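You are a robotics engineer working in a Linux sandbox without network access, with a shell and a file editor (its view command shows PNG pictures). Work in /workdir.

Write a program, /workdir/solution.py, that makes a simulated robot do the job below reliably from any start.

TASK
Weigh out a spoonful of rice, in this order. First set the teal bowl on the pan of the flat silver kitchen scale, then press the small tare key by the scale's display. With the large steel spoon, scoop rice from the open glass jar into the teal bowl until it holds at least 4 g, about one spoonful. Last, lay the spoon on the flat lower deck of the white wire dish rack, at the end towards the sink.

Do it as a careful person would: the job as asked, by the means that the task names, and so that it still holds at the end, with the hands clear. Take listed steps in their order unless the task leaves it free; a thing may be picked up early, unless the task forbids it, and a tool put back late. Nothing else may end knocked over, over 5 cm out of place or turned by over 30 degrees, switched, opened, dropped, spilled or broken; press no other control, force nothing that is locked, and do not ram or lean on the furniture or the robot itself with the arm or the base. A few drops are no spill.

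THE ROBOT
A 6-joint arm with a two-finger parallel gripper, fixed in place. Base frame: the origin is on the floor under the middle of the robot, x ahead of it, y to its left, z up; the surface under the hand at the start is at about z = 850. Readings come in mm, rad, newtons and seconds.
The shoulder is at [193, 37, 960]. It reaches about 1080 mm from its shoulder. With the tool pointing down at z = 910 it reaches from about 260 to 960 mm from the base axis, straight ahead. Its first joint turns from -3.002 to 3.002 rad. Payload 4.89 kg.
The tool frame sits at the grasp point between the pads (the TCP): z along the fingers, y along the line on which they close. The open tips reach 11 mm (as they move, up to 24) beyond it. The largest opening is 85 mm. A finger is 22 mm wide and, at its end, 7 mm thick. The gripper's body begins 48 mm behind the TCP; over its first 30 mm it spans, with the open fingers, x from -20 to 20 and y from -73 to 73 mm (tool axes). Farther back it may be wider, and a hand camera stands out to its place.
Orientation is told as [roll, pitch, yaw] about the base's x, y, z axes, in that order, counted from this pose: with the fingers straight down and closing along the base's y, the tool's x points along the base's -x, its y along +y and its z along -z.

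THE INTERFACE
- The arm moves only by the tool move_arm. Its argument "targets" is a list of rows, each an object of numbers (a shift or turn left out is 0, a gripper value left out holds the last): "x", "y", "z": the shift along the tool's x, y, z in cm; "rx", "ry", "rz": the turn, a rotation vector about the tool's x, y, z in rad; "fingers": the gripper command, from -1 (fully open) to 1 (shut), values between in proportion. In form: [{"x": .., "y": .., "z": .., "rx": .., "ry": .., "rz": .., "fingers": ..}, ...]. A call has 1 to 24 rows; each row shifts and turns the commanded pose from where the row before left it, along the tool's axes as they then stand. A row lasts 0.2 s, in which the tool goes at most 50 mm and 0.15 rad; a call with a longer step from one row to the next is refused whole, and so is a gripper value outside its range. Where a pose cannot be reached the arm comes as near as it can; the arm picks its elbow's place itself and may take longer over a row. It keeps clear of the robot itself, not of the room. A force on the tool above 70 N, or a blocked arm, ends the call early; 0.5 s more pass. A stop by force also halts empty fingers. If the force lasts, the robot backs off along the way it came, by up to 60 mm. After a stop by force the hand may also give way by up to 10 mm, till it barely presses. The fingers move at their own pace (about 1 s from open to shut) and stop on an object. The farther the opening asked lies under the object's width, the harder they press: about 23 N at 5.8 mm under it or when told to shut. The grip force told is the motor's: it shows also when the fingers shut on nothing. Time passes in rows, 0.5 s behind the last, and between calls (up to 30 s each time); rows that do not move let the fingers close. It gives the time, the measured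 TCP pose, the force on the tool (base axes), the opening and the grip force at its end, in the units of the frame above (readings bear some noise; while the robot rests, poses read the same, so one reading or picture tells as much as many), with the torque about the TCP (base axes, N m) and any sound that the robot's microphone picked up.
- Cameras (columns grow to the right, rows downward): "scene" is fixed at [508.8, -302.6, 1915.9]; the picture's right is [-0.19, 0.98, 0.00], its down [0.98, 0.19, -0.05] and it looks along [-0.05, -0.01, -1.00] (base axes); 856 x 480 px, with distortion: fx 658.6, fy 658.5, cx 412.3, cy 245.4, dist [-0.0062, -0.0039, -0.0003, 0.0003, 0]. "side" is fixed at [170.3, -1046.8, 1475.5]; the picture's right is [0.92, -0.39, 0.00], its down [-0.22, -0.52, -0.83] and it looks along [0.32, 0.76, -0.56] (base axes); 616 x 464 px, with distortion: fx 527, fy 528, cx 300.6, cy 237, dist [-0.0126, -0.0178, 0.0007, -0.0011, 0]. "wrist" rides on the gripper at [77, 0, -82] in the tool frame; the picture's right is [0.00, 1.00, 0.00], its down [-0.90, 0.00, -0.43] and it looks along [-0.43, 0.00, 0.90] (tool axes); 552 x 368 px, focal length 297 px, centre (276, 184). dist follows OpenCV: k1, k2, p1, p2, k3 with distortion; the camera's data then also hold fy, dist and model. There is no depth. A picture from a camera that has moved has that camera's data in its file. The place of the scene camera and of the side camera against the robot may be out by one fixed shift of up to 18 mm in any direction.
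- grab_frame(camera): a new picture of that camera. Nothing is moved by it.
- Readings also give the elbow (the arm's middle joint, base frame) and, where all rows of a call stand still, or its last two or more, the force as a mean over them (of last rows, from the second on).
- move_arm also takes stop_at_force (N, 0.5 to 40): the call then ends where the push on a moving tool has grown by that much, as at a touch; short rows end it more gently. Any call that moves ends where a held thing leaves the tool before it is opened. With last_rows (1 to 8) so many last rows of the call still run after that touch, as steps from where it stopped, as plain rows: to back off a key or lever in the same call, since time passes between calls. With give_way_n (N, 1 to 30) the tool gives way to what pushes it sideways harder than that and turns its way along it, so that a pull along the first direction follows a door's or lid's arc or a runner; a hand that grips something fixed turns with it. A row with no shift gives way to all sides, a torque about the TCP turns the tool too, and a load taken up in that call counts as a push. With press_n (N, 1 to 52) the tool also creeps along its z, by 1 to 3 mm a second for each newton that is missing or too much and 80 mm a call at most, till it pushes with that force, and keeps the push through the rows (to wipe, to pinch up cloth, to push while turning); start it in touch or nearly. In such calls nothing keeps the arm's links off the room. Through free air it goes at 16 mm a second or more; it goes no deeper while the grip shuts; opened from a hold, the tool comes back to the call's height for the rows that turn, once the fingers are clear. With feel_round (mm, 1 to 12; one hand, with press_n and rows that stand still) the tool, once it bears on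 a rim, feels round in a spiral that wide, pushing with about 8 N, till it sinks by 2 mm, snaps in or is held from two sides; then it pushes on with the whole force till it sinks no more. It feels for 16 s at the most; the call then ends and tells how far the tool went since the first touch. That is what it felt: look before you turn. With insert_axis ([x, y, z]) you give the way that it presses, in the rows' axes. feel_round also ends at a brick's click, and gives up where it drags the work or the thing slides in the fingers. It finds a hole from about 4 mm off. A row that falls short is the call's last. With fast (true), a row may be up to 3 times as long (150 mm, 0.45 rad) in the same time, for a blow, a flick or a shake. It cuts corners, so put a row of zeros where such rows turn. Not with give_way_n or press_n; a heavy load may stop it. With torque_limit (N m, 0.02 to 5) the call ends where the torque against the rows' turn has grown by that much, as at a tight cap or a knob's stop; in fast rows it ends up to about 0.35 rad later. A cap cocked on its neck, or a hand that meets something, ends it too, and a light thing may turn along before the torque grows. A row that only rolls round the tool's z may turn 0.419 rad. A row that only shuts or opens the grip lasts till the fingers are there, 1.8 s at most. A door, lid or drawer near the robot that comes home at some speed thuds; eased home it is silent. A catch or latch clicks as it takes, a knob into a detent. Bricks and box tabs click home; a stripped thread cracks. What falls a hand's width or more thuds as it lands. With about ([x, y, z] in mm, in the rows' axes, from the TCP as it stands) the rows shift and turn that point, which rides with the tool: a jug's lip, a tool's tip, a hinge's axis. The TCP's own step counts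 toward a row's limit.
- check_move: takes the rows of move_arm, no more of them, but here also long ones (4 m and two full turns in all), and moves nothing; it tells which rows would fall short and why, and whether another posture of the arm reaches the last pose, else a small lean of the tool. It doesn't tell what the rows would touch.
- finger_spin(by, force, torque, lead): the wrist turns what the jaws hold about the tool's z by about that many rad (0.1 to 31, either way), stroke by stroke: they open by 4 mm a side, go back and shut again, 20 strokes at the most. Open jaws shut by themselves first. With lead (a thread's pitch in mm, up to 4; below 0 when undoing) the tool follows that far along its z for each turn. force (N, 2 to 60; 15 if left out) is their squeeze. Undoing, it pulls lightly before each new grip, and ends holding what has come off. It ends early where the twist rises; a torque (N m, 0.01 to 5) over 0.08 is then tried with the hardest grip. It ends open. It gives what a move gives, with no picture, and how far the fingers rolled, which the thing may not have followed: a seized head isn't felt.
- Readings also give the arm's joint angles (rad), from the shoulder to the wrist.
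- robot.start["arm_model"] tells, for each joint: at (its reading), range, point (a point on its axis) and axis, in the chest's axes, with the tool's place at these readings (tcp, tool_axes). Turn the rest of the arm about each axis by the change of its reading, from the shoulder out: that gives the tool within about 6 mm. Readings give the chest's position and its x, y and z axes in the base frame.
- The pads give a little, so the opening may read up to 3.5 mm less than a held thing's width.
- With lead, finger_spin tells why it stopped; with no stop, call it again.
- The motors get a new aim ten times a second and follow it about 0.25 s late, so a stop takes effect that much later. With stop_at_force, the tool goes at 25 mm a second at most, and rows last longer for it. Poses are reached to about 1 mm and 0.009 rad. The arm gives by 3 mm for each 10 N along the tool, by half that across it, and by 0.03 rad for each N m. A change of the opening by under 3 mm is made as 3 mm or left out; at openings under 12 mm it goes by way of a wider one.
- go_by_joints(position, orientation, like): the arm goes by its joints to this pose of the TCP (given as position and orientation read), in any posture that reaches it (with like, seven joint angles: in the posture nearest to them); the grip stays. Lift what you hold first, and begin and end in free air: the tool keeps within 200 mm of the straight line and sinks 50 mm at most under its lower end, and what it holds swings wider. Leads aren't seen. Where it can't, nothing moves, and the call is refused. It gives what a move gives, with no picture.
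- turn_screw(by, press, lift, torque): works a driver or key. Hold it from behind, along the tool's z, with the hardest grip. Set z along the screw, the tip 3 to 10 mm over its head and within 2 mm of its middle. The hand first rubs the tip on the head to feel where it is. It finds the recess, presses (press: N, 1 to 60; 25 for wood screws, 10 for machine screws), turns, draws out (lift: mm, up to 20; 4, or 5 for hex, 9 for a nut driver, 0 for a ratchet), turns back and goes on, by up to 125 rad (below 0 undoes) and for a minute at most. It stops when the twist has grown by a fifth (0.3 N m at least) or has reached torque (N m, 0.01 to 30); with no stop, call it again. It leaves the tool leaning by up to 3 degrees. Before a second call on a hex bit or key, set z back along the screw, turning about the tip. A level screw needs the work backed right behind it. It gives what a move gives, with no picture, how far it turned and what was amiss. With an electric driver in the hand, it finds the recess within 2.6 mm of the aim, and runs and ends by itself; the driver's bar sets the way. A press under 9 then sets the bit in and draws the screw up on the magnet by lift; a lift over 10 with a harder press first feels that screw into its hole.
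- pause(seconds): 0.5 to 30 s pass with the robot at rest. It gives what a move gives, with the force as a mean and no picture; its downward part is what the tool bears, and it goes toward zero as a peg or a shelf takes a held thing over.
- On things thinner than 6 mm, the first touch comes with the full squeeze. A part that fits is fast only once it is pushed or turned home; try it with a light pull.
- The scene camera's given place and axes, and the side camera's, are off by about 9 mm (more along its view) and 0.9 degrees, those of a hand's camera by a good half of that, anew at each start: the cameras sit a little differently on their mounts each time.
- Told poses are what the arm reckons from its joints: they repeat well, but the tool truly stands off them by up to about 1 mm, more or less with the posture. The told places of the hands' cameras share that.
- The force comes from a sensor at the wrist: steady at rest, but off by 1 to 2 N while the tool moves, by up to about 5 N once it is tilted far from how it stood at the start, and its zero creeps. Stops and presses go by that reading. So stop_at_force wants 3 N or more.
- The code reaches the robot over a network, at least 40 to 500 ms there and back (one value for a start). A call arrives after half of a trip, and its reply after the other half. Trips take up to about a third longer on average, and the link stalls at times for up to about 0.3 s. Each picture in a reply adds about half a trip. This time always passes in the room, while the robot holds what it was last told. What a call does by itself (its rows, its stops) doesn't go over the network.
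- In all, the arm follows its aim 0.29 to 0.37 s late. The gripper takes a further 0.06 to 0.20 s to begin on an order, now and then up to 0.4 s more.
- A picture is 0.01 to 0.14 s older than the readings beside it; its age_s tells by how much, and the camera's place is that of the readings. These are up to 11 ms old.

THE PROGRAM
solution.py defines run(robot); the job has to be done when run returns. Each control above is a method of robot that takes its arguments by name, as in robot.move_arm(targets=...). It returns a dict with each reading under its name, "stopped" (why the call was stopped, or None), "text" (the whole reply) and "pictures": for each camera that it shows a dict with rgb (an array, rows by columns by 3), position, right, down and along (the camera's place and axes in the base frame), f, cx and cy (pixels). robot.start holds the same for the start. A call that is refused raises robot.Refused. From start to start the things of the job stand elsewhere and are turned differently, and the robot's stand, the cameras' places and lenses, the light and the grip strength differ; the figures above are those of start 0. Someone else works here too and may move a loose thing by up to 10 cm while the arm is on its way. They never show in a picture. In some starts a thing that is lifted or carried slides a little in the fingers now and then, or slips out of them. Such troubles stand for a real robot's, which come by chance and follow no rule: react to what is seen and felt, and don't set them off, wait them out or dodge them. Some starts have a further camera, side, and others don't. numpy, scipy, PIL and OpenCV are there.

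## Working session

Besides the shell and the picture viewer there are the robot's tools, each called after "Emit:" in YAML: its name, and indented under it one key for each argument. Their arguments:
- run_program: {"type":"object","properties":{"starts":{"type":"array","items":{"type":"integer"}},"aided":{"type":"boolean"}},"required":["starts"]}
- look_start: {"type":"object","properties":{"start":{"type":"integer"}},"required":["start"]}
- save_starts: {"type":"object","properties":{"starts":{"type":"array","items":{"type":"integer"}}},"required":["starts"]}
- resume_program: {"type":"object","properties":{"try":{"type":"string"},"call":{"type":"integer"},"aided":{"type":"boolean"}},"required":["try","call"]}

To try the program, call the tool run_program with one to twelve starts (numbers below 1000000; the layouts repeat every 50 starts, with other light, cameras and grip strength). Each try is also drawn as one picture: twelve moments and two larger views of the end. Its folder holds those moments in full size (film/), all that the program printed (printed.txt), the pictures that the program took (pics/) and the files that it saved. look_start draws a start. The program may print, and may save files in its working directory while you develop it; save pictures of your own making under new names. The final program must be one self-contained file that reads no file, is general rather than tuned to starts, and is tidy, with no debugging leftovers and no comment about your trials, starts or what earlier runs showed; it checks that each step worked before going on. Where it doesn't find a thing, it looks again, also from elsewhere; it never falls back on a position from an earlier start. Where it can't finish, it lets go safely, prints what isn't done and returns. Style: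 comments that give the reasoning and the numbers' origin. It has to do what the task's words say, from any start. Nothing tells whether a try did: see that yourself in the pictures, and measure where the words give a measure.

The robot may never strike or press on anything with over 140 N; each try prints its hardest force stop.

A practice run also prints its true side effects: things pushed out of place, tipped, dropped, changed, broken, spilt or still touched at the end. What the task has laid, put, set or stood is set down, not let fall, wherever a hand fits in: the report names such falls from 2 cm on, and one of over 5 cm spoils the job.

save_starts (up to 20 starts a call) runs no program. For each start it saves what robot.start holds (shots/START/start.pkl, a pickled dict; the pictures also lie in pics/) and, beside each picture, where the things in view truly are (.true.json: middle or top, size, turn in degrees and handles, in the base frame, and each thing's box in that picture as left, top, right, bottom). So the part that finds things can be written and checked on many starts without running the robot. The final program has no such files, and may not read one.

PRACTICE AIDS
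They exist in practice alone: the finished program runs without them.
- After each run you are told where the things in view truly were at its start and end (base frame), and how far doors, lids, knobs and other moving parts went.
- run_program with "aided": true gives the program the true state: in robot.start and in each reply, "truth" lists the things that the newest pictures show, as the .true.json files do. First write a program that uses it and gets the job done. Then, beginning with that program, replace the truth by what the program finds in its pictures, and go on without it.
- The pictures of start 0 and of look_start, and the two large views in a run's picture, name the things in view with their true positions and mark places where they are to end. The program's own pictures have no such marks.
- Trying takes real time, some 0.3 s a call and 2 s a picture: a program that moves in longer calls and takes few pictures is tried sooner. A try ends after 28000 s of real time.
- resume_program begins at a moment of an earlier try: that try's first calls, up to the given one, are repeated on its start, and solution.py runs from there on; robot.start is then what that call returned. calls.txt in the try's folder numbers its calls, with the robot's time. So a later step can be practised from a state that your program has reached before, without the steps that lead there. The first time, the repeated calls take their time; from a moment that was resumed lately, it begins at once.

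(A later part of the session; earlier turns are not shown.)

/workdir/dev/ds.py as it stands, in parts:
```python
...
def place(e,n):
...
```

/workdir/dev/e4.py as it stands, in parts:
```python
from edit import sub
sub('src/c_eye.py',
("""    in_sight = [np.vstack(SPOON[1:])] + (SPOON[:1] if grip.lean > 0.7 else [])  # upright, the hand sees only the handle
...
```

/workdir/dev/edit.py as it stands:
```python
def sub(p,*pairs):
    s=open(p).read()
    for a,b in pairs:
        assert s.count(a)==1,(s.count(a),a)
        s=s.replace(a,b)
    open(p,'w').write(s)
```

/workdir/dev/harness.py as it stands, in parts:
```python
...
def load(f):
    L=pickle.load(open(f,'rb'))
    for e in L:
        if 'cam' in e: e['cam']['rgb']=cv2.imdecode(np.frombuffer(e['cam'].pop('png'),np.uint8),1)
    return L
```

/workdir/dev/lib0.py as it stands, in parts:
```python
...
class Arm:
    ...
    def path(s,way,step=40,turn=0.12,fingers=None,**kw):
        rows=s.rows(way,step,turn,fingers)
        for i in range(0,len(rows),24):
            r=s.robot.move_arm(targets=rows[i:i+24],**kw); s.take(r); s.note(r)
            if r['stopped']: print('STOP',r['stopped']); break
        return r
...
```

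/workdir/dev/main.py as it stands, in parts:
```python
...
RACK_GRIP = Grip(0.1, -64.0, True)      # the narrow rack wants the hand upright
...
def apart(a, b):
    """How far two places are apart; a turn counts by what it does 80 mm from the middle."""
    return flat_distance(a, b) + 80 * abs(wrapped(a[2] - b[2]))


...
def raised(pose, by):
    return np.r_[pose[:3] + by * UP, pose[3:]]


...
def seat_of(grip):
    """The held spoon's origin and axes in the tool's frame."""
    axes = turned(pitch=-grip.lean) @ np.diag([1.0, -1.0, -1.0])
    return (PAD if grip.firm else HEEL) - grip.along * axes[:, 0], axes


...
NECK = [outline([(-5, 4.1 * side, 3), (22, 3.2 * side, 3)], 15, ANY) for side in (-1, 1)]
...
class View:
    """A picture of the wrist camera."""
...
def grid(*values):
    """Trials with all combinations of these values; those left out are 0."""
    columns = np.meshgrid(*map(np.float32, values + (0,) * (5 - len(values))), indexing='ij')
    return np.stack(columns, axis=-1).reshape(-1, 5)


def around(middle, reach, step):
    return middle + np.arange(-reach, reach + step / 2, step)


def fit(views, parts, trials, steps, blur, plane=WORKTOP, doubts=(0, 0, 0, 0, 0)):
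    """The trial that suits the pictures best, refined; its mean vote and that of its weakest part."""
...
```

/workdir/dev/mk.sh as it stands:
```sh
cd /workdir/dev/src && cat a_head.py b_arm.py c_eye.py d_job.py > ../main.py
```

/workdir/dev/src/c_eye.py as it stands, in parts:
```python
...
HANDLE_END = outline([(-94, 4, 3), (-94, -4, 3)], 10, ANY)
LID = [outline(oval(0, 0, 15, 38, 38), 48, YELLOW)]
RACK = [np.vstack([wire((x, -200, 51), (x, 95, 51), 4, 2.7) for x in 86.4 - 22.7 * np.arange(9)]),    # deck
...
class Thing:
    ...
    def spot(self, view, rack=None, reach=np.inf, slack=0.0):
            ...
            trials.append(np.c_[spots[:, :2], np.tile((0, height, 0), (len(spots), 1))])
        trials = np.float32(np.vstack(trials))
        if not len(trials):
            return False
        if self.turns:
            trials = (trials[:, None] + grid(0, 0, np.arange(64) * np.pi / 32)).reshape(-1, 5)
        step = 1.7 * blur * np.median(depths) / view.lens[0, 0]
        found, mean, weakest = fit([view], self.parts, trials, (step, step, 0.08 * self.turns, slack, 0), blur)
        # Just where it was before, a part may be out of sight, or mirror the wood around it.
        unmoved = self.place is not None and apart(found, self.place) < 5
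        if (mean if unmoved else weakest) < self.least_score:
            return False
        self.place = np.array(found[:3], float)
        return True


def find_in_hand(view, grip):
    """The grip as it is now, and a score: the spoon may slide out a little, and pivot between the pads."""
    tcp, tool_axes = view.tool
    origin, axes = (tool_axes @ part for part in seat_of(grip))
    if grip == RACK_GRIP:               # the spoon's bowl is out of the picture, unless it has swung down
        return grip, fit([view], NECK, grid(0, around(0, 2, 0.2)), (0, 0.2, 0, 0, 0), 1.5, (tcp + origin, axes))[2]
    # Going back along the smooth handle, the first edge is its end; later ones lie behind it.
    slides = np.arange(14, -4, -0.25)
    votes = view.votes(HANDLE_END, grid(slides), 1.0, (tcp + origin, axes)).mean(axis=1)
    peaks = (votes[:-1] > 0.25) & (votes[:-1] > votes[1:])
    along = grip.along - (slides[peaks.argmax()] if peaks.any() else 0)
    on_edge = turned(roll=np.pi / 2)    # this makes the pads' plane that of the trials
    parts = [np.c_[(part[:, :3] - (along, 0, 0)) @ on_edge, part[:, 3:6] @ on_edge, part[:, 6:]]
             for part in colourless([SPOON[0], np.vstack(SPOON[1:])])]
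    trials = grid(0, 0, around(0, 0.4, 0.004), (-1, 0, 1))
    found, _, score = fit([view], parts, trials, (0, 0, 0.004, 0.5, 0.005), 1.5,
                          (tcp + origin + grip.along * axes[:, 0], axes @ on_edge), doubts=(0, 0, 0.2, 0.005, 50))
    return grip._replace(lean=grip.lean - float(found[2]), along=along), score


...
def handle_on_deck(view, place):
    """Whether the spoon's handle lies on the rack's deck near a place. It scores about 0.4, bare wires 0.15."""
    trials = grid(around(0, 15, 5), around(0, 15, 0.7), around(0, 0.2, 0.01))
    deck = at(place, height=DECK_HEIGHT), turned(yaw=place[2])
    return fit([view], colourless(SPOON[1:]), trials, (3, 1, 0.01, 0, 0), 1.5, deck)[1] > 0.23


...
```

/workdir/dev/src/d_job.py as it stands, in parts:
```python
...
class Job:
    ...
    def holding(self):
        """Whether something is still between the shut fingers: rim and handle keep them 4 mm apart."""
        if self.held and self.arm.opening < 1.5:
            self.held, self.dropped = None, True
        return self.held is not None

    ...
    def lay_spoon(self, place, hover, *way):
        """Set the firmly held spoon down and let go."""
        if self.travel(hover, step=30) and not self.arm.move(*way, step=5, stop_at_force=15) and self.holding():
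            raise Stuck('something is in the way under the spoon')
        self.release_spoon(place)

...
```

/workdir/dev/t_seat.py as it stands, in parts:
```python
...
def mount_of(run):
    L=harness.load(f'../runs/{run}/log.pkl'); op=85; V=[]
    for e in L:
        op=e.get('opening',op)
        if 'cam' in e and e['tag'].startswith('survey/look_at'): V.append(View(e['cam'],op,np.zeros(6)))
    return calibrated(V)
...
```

```bash
cd /workdir/dev; sed -n 301,580p src/d_job.py
```

```text
        # The open fingers, 22 by 44 mm, have to pass the worktop's edge or else stand on the worktop.
        corners = [at(place, grip.along + x, y) for x in (-11, 11) for y in (-22, 22)]
        inside = within(self.rack, corners)[:, 0] - COUNTER_EDGE
        if inside.max() > -3 if grip.firm else inside.mean() < 15:
            return poses[0], -100.0
        return poses[0], self.room([raised(pose, height) for pose in poses for height in (0, 40, 80)], 26)

    def take_spoon(self, grip):
        arm = self.arm

        def on_handle(place):
            pose, room = self.handle_pose(place, grip)
            return pose if room > 5 else None

        arm.open_to(26)
        pose = self.close_in(self.spoon, on_handle, lambda pose: raised(pose, 50))
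        if pose is None:
            return False
        arm.move(raised(pose, 22 if grip.firm else 10), step=15)
        if grip.firm:
            there = not arm.touch(pose, 4, 4)
        else:                           # the tips feel for the worktop and shut just over it
            there = (arm.touch(raised(pose, -6), 4, 1.5) and abs(arm.pose[2] - pose[2]) < 3
                     and arm.move(raised(arm.pose, 0.3)))
        if there and self.unmoved(self.spoon):
            if grip.firm:
                arm.move(lying_pose(grip, self.spoon.place), turn=0.1)
            arm.shut()
            self.held, self.taken, self.grip = self.spoon, grip, grip
            if self.holding() and arm.move(raised(arm.pose, 30 if grip.firm else 3), step=10) and self.holding():
                return True
            self.held = None
            arm.open_to(26)
        arm.rise(50)
        return False

    def grip_seen(self):
        """Whether the last picture shows how the spoon sits in the fingers; the grip is corrected."""
        if not self.holding():
            return False
        grip, score = find_in_hand(self.view, self.grip)
        if score > 0.15:                # a spoon in plain view gets 0.23 and more
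            self.grip = grip
        return score > 0.15

    def held_with(self, grip):
        """Whether the spoon was taken with this grip and, when last seen, still sat much that way."""
        return (self.holding() and self.taken == grip and -0.15 < self.grip.lean - grip.lean < 0.24
                and abs(self.grip.along - grip.along) < 10)

    def seated(self):
        self.look()
        return self.grip_seen() and self.held_with(self.taken)

    def release_spoon(self, place):
        """Let go, or leave a spoon that has already left the fingers."""
        if self.holding():
            self.held, self.spoon.place = None, place
            self.arm.open_to(24)
        self.arm.rise(60)

    def edge_place(self):
        """Where the spoon can lie with 8 mm between the open fingers and the worktop's edge. It
        points askew, so that the leaning hand passes the robot's own shoulder."""
        options = []
        for y, askew in itertools.product((280, 250, 310, 220, 190), (-0.5, -0.35, -0.65)):
            heading = self.rack[2] + askew
            corner = np.r_[at(self.rack, COUNTER_EDGE - 8, y)[:2], heading]
            place = np.r_[at(corner, -SCOOPING_GRIP.along - 11, -22)[:2], heading]
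            beside = self.gaps(np.array([(*at(place, x), 25) for x in (0, 70, 150)])).min()
            options.append((min(self.handle_pose(place, SCOOPING_GRIP)[1], beside, 12), place))
        room, place = max(options, key=lambda option: option[0])
        if room < 8:
            raise Stuck("there is no room for the spoon at the worktop's edge")
        return place

    def edge_poses(self, grip, way):
        place = self.edge_place()
        return [lying_pose(grip, np.r_[at(place, inland)[:2], place[2]], height) for inland, height in way]

    def lift_spoon(self):
        return all(self.travel(pose, step=30) for pose in self.edge_poses(self.taken, LIFTING))

    def slide_spoon(self, place):
        """Skim the spoon to a place, turning it where its middle is well inside the worktop."""
        here, ways = self.spoon.place, []
        y = within(self.rack, at(place))[1]
        for x, along in itertools.product((-390, -415, -360), (0, 60, -60)):
            middle = at(self.rack, x, y + along)[:2]
            turn = (self.arm.unwound(lying_pose(self.grip, np.r_[middle, place[2]])) - self.arm.pose)[5]
            stops = [np.r_[middle, place[2] - share * turn] for share in np.linspace(0.9, 0, 10)]
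            ways += [[lying_pose(self.grip, stop, 3) for stop in first + stops + [place]]
                     for first in ([], [np.r_[here[:2], stops[0][2]]])]
        way = self.best_way(ways, 8)
        if self.arm.move(*way, step=20) if way else self.travel(lying_pose(self.grip, place, 20), step=30):
            self.arm.move(lying_pose(self.grip, place, 0.7), step=10)
        self.release_spoon(place)

    def lay_spoon(self, place, hover, *way):
        """Set the firmly held spoon down and let go."""
        if self.travel(hover, step=30) and not self.arm.move(*way, step=5, stop_at_force=15) and self.holding():
            raise Stuck('something is in the way under the spoon')
        self.release_spoon(place)

    def lay_on_edge(self):
        place = self.edge_place()
        if self.grip.firm:              # the worktop itself pushes a drooping spoon back up, with about 4 N
            grip = Grip(min(self.grip.lean, self.taken.lean), min(self.grip.along, self.taken.along), True)
            self.lay_spoon(place, *self.edge_poses(SCOOPING_GRIP, LAYING[:-2]), *self.edge_poses(grip, LAYING[-2:]))
        else:
            self.slide_spoon(place)

    def turn_spoon_over(self):
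        self.spoon.parts = SPOON_FACE_DOWN
        taken = self.take_spoon(SCOOPING_GRIP)
        self.spoon.parts = SPOON
        if taken and self.lift_spoon():
            self.arm.roll_over()
            # Pushed level by more than a radian, the handle ends 6 mm lower on the pads.
            way = [raised(rolled_over(pose), 6) for pose in self.edge_poses(SCOOPING_GRIP, LAYING)]
            self.lay_spoon(self.edge_place(), *way)
            self.arm.rise(90)
            self.arm.roll_over()

    def spoon_face_down(self):
        place = self.spoon.place
        view = self.look_at(at(place, 30, 25), 240, place[2] - self.rack[2] + np.pi / 2, -0.3)
        return face_down(view.without_floor(self.rack), place)

    def hold_spoon(self, grip):
        """Get the spoon into the fingers with this firm grip, from wherever it is."""
        for _ in range(10):
            if self.holding():
                self.lay_on_edge()
            self.look()
            if not self.sees(self.spoon):
                self.search(self.spoon)
                self.sees(self.jar)
            if self.handle_pose(self.spoon.place, grip)[1] <= 5:
                self.take_spoon(max(SLIDING_GRIPS, key=lambda g: min(18, self.handle_pose(self.spoon.place, g)[1])))
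            elif self.dropped and grip == SCOOPING_GRIP and self.spoon_face_down():
                self.turn_spoon_over()
            elif self.take_spoon(grip) and self.lift_spoon() and self.seated():
                return
        raise Stuck('the spoon would not stay in the fingers')

    # ---- the rice

    def lip_poses(self, vessel, heading, way):
        frame = np.r_[vessel.place[:2], heading]
        return [spoon_pose(self.grip, LIP, at(frame, lip.ahead, lip.left, lip.height), heading, np.radians(lip.dip))
                for lip in itertools.starmap(Lip, way)]

    def come_by(self, vessel, first, way, **pace):
        """Hold the spoon by a vessel till a fresh picture shows both as they were thought to be. Gives
        the heading for the way on: away from the sink, or the nearest that has room. None if the
        spoon has to be taken anew."""
        for _ in range(5):
            room, heading = max(((min(12, self.room(self.lip_poses(vessel, h, [first] + way), ignore=vessel)), h)
                                 for h in self.rack[2] - np.pi / 2 + np.array([0, 0.3, -0.3, 0.6, -0.6, 0.9, 1.2])),
                                key=lambda option: option[0])
            if room < 3:
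                if self.held_with(SCOOPING_GRIP):
                    raise Stuck('there is no room for the hand by the %s' % vessel.name)
                break
            place, lean = vessel.place, self.grip.lean
            if not self.travel(self.lip_poses(vessel, heading, [first])[0], **pace):
                return None
            self.look()
            seated = self.grip_seen() and abs(self.grip.lean - lean) < 0.04     # 6 mm at the lip
            if not self.sees(vessel):
                self.search(vessel)
            elif seated and apart(vessel.place, place) < 6:
                return heading
            if not self.holding():
                return None
        self.lay_on_edge()
        return None

    def scoop(self):
        """Bring up a spoonful. False if that has to be begun anew."""
        arm = self.arm
        way = INTO_JAR + THROUGH_RICE + OUT_OF_JAR
        heading = self.come_by(self.jar, BESIDE_JAR, way, step=30)
        if heading is None or not self.held_with(SCOOPING_GRIP):
            return False
        poses = self.lip_poses(self.jar, heading, way)
        # Grains that jam give short peaks of 8 N and more, so only a harder push counts as a hit.
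        if (arm.move(poses[0], step=15) and not arm.touch(poses[1], 5, 5)
                and arm.move(*poses[2:-1], step=5, turn=0.05, stop_at_force=20) and arm.move(poses[-1], step=10)):
            return self.holding()
        if self.holding():              # it met the glass: back to the jar's middle and straight up
            origin, axes = seat_of(self.grip)
            lip = arm.pose[:3] + axes_of(arm.pose) @ (origin + axes @ LIP)
            ahead, _, dip = INTO_JAR[0]
            arm.move(*self.lip_poses(self.jar, heading, [(ahead, max(lip[2] - COUNTER, 90), dip), INTO_JAR[0]]),
                     step=6, turn=0.06)
        return False

    def pour(self):
        heading = self.come_by(self.bowl, POURING[0], POURING, step=15, turn=0.05)
        if heading is not None:
            poses = self.lip_poses(self.bowl, heading, POURING)
            if self.arm.move(*poses, step=12, turn=0.08):
                self.arm.move(raised(poses[-1], 100), step=25)

    def fill_bowl(self):
        """The jar's neck keeps the spoon so steep that it brings up only 1 to 2 g at a time."""
        for _ in range(16):
            if not self.held_with(SCOOPING_GRIP):
                self.hold_spoon(SCOOPING_GRIP)
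            if self.scoop():
                self.pour()
                if not self.bowl_on_pan():
                    if self.holding():
                        self.lay_on_edge()
                    self.set_bowl()
                grams = self.read_scale()
                print('The scale shows %d g.' % grams)
                if grams >= GRAMS_WANTED:
                    return
        raise Stuck('too little rice came up')

    # ---- putting away

    def rack_spoon(self):
        """The spoon goes across the wires, so that it can't slip between them. At the release its bowl
        rests on the deck and the finger tips are 4 mm over it. The hand is rolled away from the upper
        tier just so far that fingers and forearm both have 15 mm of room."""
        place = np.r_[at(self.rack, 0, 3)[:2], self.rack[2] - 1.1]
        down = lying_pose(RACK_GRIP, place, DECK_HEIGHT + 19, dip=0.13, roll=0.42)
        if self.room([raised(down, height) for height in (0, 40, 80, 150)], 24) < 5:
            raise Stuck('there is no room for the hand in the rack')
        for _ in range(3):
            self.hold_spoon(RACK_GRIP)
            if self.travel(raised(down, 150), step=30) and self.seated():
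                self.lay_spoon(place, self.arm.pose, down)
                there = handle_on_deck(self.look(), place)
                self.arm.rise(step=20)
                if there:
                    return
        raise Stuck('the spoon would not get into the rack')

    def let_go(self):
        """Put down what the hand holds, on the worktop if it can, else on whatever is below."""
        arm = self.arm
        try:
            if self.holding() and self.held is self.spoon:
                self.lay_on_edge()
            elif self.held:
                self.put_bowl(self.bowl_foot(self.bowl.place))
        except (Stuck, self.robot.Refused):
            arm.touch(raised(arm.pose, COUNTER - arm.pose[2]), 4, 5)
            self.held = None
            arm.open_to(30)
        arm.rise()


def run(robot):
    job = Job(robot)
    steps = [('looking round', job.survey), ('setting the bowl on the scale', job.set_bowl),
             ('taring', job.tare), ('scooping the rice', job.fill_bowl),
             ('laying the spoon in the rack', job.rack_spoon)]
    for done, (_, step) in enumerate(steps):
        try:
            step()
        except (Stuck, robot.Refused) as trouble:
            job.let_go()
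            print('Not done: %s (%s).' % (', '.join(name for name, _ in steps[done:]), trouble))
            return
    print('Done.')
```

```bash
cd /workdir/dev; cat t_seat.py; cat wrap.py | head -60; cat exp_rel.py | head -80; cat t_rel.py
```

```text
import sys,harness,numpy as np
from main import *
def mount_of(run):
    L=harness.load(f'../runs/{run}/log.pkl'); op=85; V=[]
    for e in L:
        op=e.get('opening',op)
        if 'cam' in e and e['tag'].startswith('survey/look_at'): V.append(View(e['cam'],op,np.zeros(6)))
    return calibrated(V)
if __name__=='__main__':
  for a in sys.argv[1:]:
    run,*base=a.split(':'); m=mount_of(base[0] if base else run); op=85
    for e in harness.load(f'../runs/{run}/log.pkl'):
        op=e.get('opening',op)
        if 'cam' in e and 'seated' in e['tag']:
            g,s=find_in_hand(View(e['cam'],op,m),RACK_GRIP if 'rack' in e['tag'] else SCOOPING_GRIP)
            print(run,e['n'],e['tag'],'lean %.2f along %.1f score %.2f'%(g.lean,g.along,s),'tilt',e['truth']['spoon']['tilt'])
import sys; sys.path.insert(0,'/workdir/dev')
import main,harness
def run(robot): harness.go(robot,main.run)
import sys; sys.path.insert(0,'/workdir/dev')
import harness,res
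from main import *
def go(robot):
    J=res.rebuild(robot,'034_start58',230,RACK_GRIP); arm=J.arm
    def say(w): s=robot.truth['spoon']; print(w,within(J.rack,s['centre']).round(),round(s['yaw']-np.degrees(J.rack[2])),s['tilt'],arm.reply['wrist_force'][2],arm.opening,end=' | ')
    if UPBY: arm.move(raised(arm.pose,UPBY)); say('up')
    arm.open_to(OPEN); say('open'); arm.rise(60); say('rise')
    for k in range(WAIT): arm.note(robot.pause(seconds=2)); say('')
UPBY,OPEN,WAIT=0,24,6
def run(robot): harness.go(robot,go)
import sys,glob,pickle,numpy as np
from main import *
for f in sorted(sum((glob.glob('../runs/'+a) for a in sys.argv[1:]),[])):
    L=pickle.load(open(f+'/log.pkl','rb')); T=L[-1]['truth']
    if 'dish rack' not in T: continue
    rack=np.r_[T['dish rack']['top'][:2],np.radians(T['dish rack']['yaw']+90)]
    for i,e in enumerate(L):
        if e['tag'].endswith('rack_spoon/lay_spoon/release_spoon/open_to'):
            print(f[8:],'Fz %.1f'%(L[i-1]['wrist_force'][2]-L[i-2]['wrist_force'][2]),*['%3d %3d %3d %4d %3d'%(*within(rack,x['truth']['spoon']['centre']).round(),x['truth']['spoon']['yaw']-np.degrees(rack[2]),x['truth']['spoon']['tilt']) for x in (L[i-1],L[i],L[i+1],L[-1])],sep=' |')
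```

```bash
cd /workdir/dev; cat > t_neck.py <<'E'
import sys,glob,harness,numpy as np
from main import *
from t_seat import mount_of
for d in sorted(glob.glob('../runs/034_*')):
    run=d[8:]; m=mount_of(run); op=85
    for e in harness.load(d+'/log.pkl'):
        op=e.get('opening',op)
        if 'cam' in e and 'seated' in e['tag'] and 'rack' in e['tag']:
            view=View(e['cam'],op,m); tcp,ta=view.tool; origin,axes=(ta@p for p in seat_of(RACK_GRIP))
            out=[]
            for y in (0,-14,14,-22,22,-30,30):
                f,mean,weak=fit([view],NECK,grid(0,around(y,2,0.2)),(0,0.2,0,0,0),1.5,(tcp+origin,axes))
                out.append('%.2f/%.2f'%(mean,weak))
            print(run,e['n'],'hover' if e['tag'].startswith('rack_spoon/seated') else 'lift ',*out)
E
python3 t_neck.py
```

```text
034_start16 137 lift  0.57/0.53 0.00/-0.02 -0.03/-0.05 0.03/0.02 -0.05/-0.06 0.00/-0.05 -0.08/-0.09
034_start16 139 hover 0.40/0.23 0.12/0.06 0.06/0.03 0.11/0.08 0.12/-0.07 0.12/0.10 0.20/0.05
034_start19 199 lift  0.52/0.38 0.02/-0.01 -0.01/-0.03 0.02/0.01 -0.04/-0.06 0.03/0.01 -0.05/-0.05
034_start19 201 hover 0.38/0.23 0.15/0.15 0.01/-0.03 0.11/0.10 0.09/0.02 0.13/0.12 0.21/0.16
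034_start58 225 lift  0.52/0.42 0.01/0.01 -0.00/-0.03 0.02/-0.00 -0.03/-0.04 0.01/-0.01 -0.03/-0.10
034_start58 227 hover 0.37/0.19 0.14/0.08 0.04/-0.00 0.12/0.09 0.17/0.02 0.11/0.06 0.22/0.17
034_start59 163 lift  0.57/0.52 0.01/0.01 -0.01/-0.03 0.02/0.01 -0.04/-0.05 0.01/0.01 -0.06/-0.07
034_start59 165 hover 0.40/0.21 0.16/0.12 0.05/-0.07 0.14/0.10 0.10/-0.11 0.12/0.11 0.22/0.11
034_start60 165 lift  0.58/0.53 -0.00/-0.01 -0.02/-0.03 0.01/0.01 -0.04/-0.07 0.03/-0.02 -0.05/-0.07
034_start60 167 hover 0.42/0.17 0.14/0.11 0.01/-0.06 0.12/0.09 0.16/-0.08 0.11/0.08 0.25/0.14
034_start61 184 lift  0.54/0.47 -0.00/-0.02 -0.01/-0.02 0.01/-0.01 -0.03/-0.05 0.00/-0.00 -0.06/-0.10
034_start61 186 hover 0.42/0.24 0.14/0.06 0.04/-0.07 0.12/0.09 0.12/-0.04 0.12/0.10 0.22/0.12
034_start65 174 lift  0.53/0.53 -0.00/-0.01 -0.02/-0.04 0.01/-0.04 -0.04/-0.05 -0.00/-0.02 -0.04/-0.07
034_start65 176 hover 0.35/0.25 0.14/0.13 0.03/-0.02 0.12/0.11 0.14/-0.08 0.08/0.03 0.21/0.12
034_start66 146 lift  0.52/0.47 0.01/-0.02 -0.03/-0.04 0.01/-0.00 -0.05/-0.06 0.02/0.00 -0.07/-0.09
034_start66 148 hover 0.46/0.31 0.13/0.10 0.03/0.01 0.11/0.09 0.14/-0.07 0.11/0.06 0.17/0.09
034_start67 158 lift  0.55/0.51 -0.01/-0.02 -0.02/-0.03 -0.01/-0.01 -0.05/-0.07 0.01/-0.00 -0.07/-0.08
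034_start67 160 hover 0.46/0.25 0.16/0.16 0.06/-0.06 0.13/0.12 0.16/-0.09 0.10/0.09 0.24/0.11
034_start68 133 lift  0.49/0.43 -0.00/-0.01 -0.03/-0.04 0.02/0.01 -0.06/-0.07 0.03/-0.01 -0.07/-0.08
034_start68 135 hover 0.42/0.22 0.14/0.06 0.04/-0.06 0.14/0.14 0.11/0.07 0.14/0.14 0.20/0.12
034_start69 188 lift  0.55/0.53 0.01/-0.01 -0.02/-0.03 0.02/-0.02 -0.04/-0.05 0.03/0.01 -0.05/-0.08
034_start69 190 hover 0.36/0.15 0.15/0.13 0.08/0.04 0.10/0.08 0.11/-0.08 0.13/0.11 0.19/0.08
```

```bash
cd /workdir/dev; python3 t_rel.py '034_*'; cat > /tmp/e.py <<'E'
import sys; sys.path.insert(0,'/workdir/dev')
from edit import sub
sub('src/c_eye.py',
("""        # Just where it was before, a part may be out of sight, or mirror the wood around it.
        unmoved = self.place is not None and apart(found, self.place) < 5
        if (mean if unmoved else weakest) < self.least_score:
            return False
""","""        # Just where it was before, less will do: a part may be out of sight, or mirror the wood around it.
        unmoved = self.place is not None and apart(found, self.place) < 5
        if (1.7 * mean if unmoved else weakest) < self.least_score:
            return False
"""),
('''    """The grip as it is now, and a score: the spoon may slide out a little, and pivot between the pads."""''',
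 '''    """The grip as it is now, or None: the spoon may slide out a little, and pivot between the pads.
    In plain view its weakest part scores 0.2 and more."""'''),
("""        return grip, fit([view], NECK, grid(0, around(0, 2, 0.2)), (0, 0.2, 0, 0, 0), 1.5, (tcp + origin, axes))[2]
""","""        score = fit([view], NECK, grid(0, around(0, 2, 0.2)), (0, 0.2, 0, 0, 0), 1.5, (tcp + origin, axes))[1]
        return grip if score > HANDLE_SCORE else None
"""),
("""    return grip._replace(lean=grip.lean - float(found[2]), along=along), score
""","""    return grip._replace(lean=grip.lean - float(found[2]), along=along) if score > 0.15 else None
"""),
('''near a place. It scores about 0.4, bare wires 0.15."""''','''near a place."""'''),
("1.5, deck)[1] > 0.23","1.5, deck)[1] > HANDLE_SCORE"),
("""LID = [outline""","""HANDLE_SCORE = 0.23                     # in front of the rack the handle gets about 0.4, bare wires 0.15
LID = [outline"""))
sub('src/d_job.py',
("""        if not self.holding():
            return False
        grip, score = find_in_hand(self.view, self.grip)
        if score > 0.15:                # a spoon in plain view gets 0.23 and more
            self.grip = grip
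        return score > 0.15
""","""        grip = find_in_hand(self.view, self.grip) if self.holding() else None
        self.grip = grip or self.grip
        return grip is not None
"""),
("DECK_HEIGHT + 19, dip=0.13, roll=0.42)","DECK_HEIGHT + 19, dip=0.115, roll=0.42)"),
("self.lay_spoon(place, self.arm.pose, down)","self.lay_spoon(place, self.arm.pose, raised(down, -2), down)    # easing off, so it won't spring"))
E
python3 /tmp/e.py && sh mk.sh && python3 fake.py "[0,1]" "range(3)" | tail -8; cp wrap.py ../solution.py
```

```text
034_start16 |Fz 1.9 | -1   1  68  -62  25 |  2   6  55  -63   2 |  2   6  55  -63   0 |  2   6  55  -63   0
034_start19 |Fz 3.6 |  0   3  68  -62  23 |  9   5  59  -61  31 |  7   3  55  -61   3 |  7   3  55  -61   0
034_start58 |Fz 2.0 | -2   1  66  -62  23 | 17  14  56  -56 178 |  5 -21  55  -73 178 |-16 -52  56  -89 174
034_start59 |Fz 1.8 | -2   3  67  -63  24 |  0   5  56  -65  10 |  0   5  55  -65   0 |  0   5  55  -65   0
034_start60 |Fz 2.7 | -2   4  66  -62  22 |  0   6  56  -64   5 |  1   6  55  -64   0 |  1   6  55  -64   0
034_start61 |Fz 3.6 |  0   4  68  -62  25 |  1   6  55  -64   3 |  1   6  55  -64   0 |  1   6  55  -64   0
034_start65 |Fz 2.4 | -2   4  68  -63  25 |  2   8  55  -64   1 |  2   8  55  -64   0 |  2   8  55  -64   0
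034_start66 |Fz 3.3 | -2   1  67  -62  25 | -3   4  56  -65   9 | -3   4  55  -65   0 | -3   4  55  -65   0
034_start67 |Fz 2.3 | -1   4  67  -64  24 |  2   7  55  -65   0 |  2   7  55  -65   0 |  2   7  55  -65   0
034_start68 |Fz 2.8 | -2   4  67  -63  24 |  2   7  55  -64   0 |  2   7  55  -64   0 |  2   7  55  -64   0
034_start69 |Fz 2.4 | -4   4  67  -63  24 | -1   9  56  -62   7 | -2   8  55  -62   0 | -2   8  55  -62   0Traceback (most recent call last):
  File "/workdir/dev/fake.py", line 88, in <module>
    for k in eval(sys.argv[2]): trial(k,seed)
                                ~~~~~^^^^^^^^
  File "/workdir/dev/fake.py", line 83, in trial
    with contextlib.redirect_stdout(o): M.run(F)
                                        ~~~~~^^^
  File "/workdir/dev/main.py", line 1173, in run
    step()
    ~~~~^^
  File "/workdir/dev/main.py", line 1118, in fill_bowl
    self.hold_spoon(SCOOPING_GRIP)
    ~~~~~~~~~~~~~~~^^^^^^^^^^^^^^^
  File "/workdir/dev/main.py", line 1050, in hold_spoon
    elif self.take_spoon(grip) and self.lift_spoon() and self.seated():
                                                         ~~~~~~~~~~~^^
  File "/workdir/dev/main.py", line 960, in seated
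    return self.grip_seen() and self.held_with(self.taken)
                                ~~~~~~~~~~~~~~^^^^^^^^^^^^
  File "/workdir/dev/main.py", line 955, in held_with
    return (self.holding() and self.taken == grip and -0.15 < self.grip.lean - grip.lean < 0.24
                                                              ^^^^^^^^^^^^^^
AttributeError: 'tuple' object has no attribute 'lean'
```

```bash
cd /workdir/dev; grep -n "find_in_hand" *.py | grep -v "^main" | cut -c1-200
```

```text
audit.py:11:    if fr.function=='find_in_hand' and len(parts[0])==15: d['fn']='neck'
evh.py:10:        g,s=find_in_hand(v,Grip(d['lean'],d['along']+2,True)); E.append((g.lean-d['lean'],g.along-d['along'],s))
fake.py:73:    M.read_display=lambda v,sc:int(F.grams)+260*(not F.tared); F.tared=False; M.find_in_hand=lambda v,g:(g._replace(lean=F.job.taken[0]+F.droop),1)
replay.py:14:    M=importlib.import_module(sys.argv[2]); R=Replay(sys.argv[1]); fh=M.find_in_hand; np.set_printoptions(precision=3,suppress=True)
replay.py:17:    M.find_in_hand=f; cb=M.calibrated
t_seat.py:15:            g,s=find_in_hand(View(e['cam'],op,m),RACK_GRIP if 'rack' in e['tag'] else SCOOPING_GRIP)
```

```bash
cd /workdir/dev; sed -i 's/M.find_in_hand=lambda v,g:(g._replace(lean=F.job.taken\[0\]+F.droop),1)/M.find_in_hand=lambda v,g:g._replace(lean=F.job.taken[0]+F.droop)/' fake.py; python3 fake.py "[0,1]" "range(3)" | tail -8; cat ../solution.py
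```

```text
0 0 None Done. 545 (-3, 'trial/run/tare/touch') {'miss scale': 1, 'miss spoon': 1, 'miss jar': 1, 'take': 7, 'fd': 5}
1 0 None Done. 379 (-3, 'trial/run/tare/touch') {'miss scale': 1, 'miss spoon': 1, 'take': 4}
2 0 None Done. 445 (-3, 'trial/run/tare/touch') {'miss scale': 2, 'miss spoon': 1, 'take': 5, 'fd': 3}
0 1 (np.str_('spoon'), array([-97., 350.])) Done. 402 (-3, 'trial/run/tare/touch') {'miss scale': 1, 'miss spoon': 1, 'take': 4, 'fd': 2}
1 1 (np.str_('jar'), array([-36., 182.])) Done. 341 (-3, 'trial/run/tare/touch') {'miss scale': 1, 'miss spoon': 1, 'take': 3}
2 1 (np.str_('teal bowl'), array([-17., 544.])) Done. 446 (-3, 'trial/run/tare/touch') {'miss scale': 2, 'miss spoon': 1, 'take': 5, 'fd': 3}
import sys; sys.path.insert(0,'/workdir/dev')
import main,harness
def run(robot): harness.go(robot,main.run)
```

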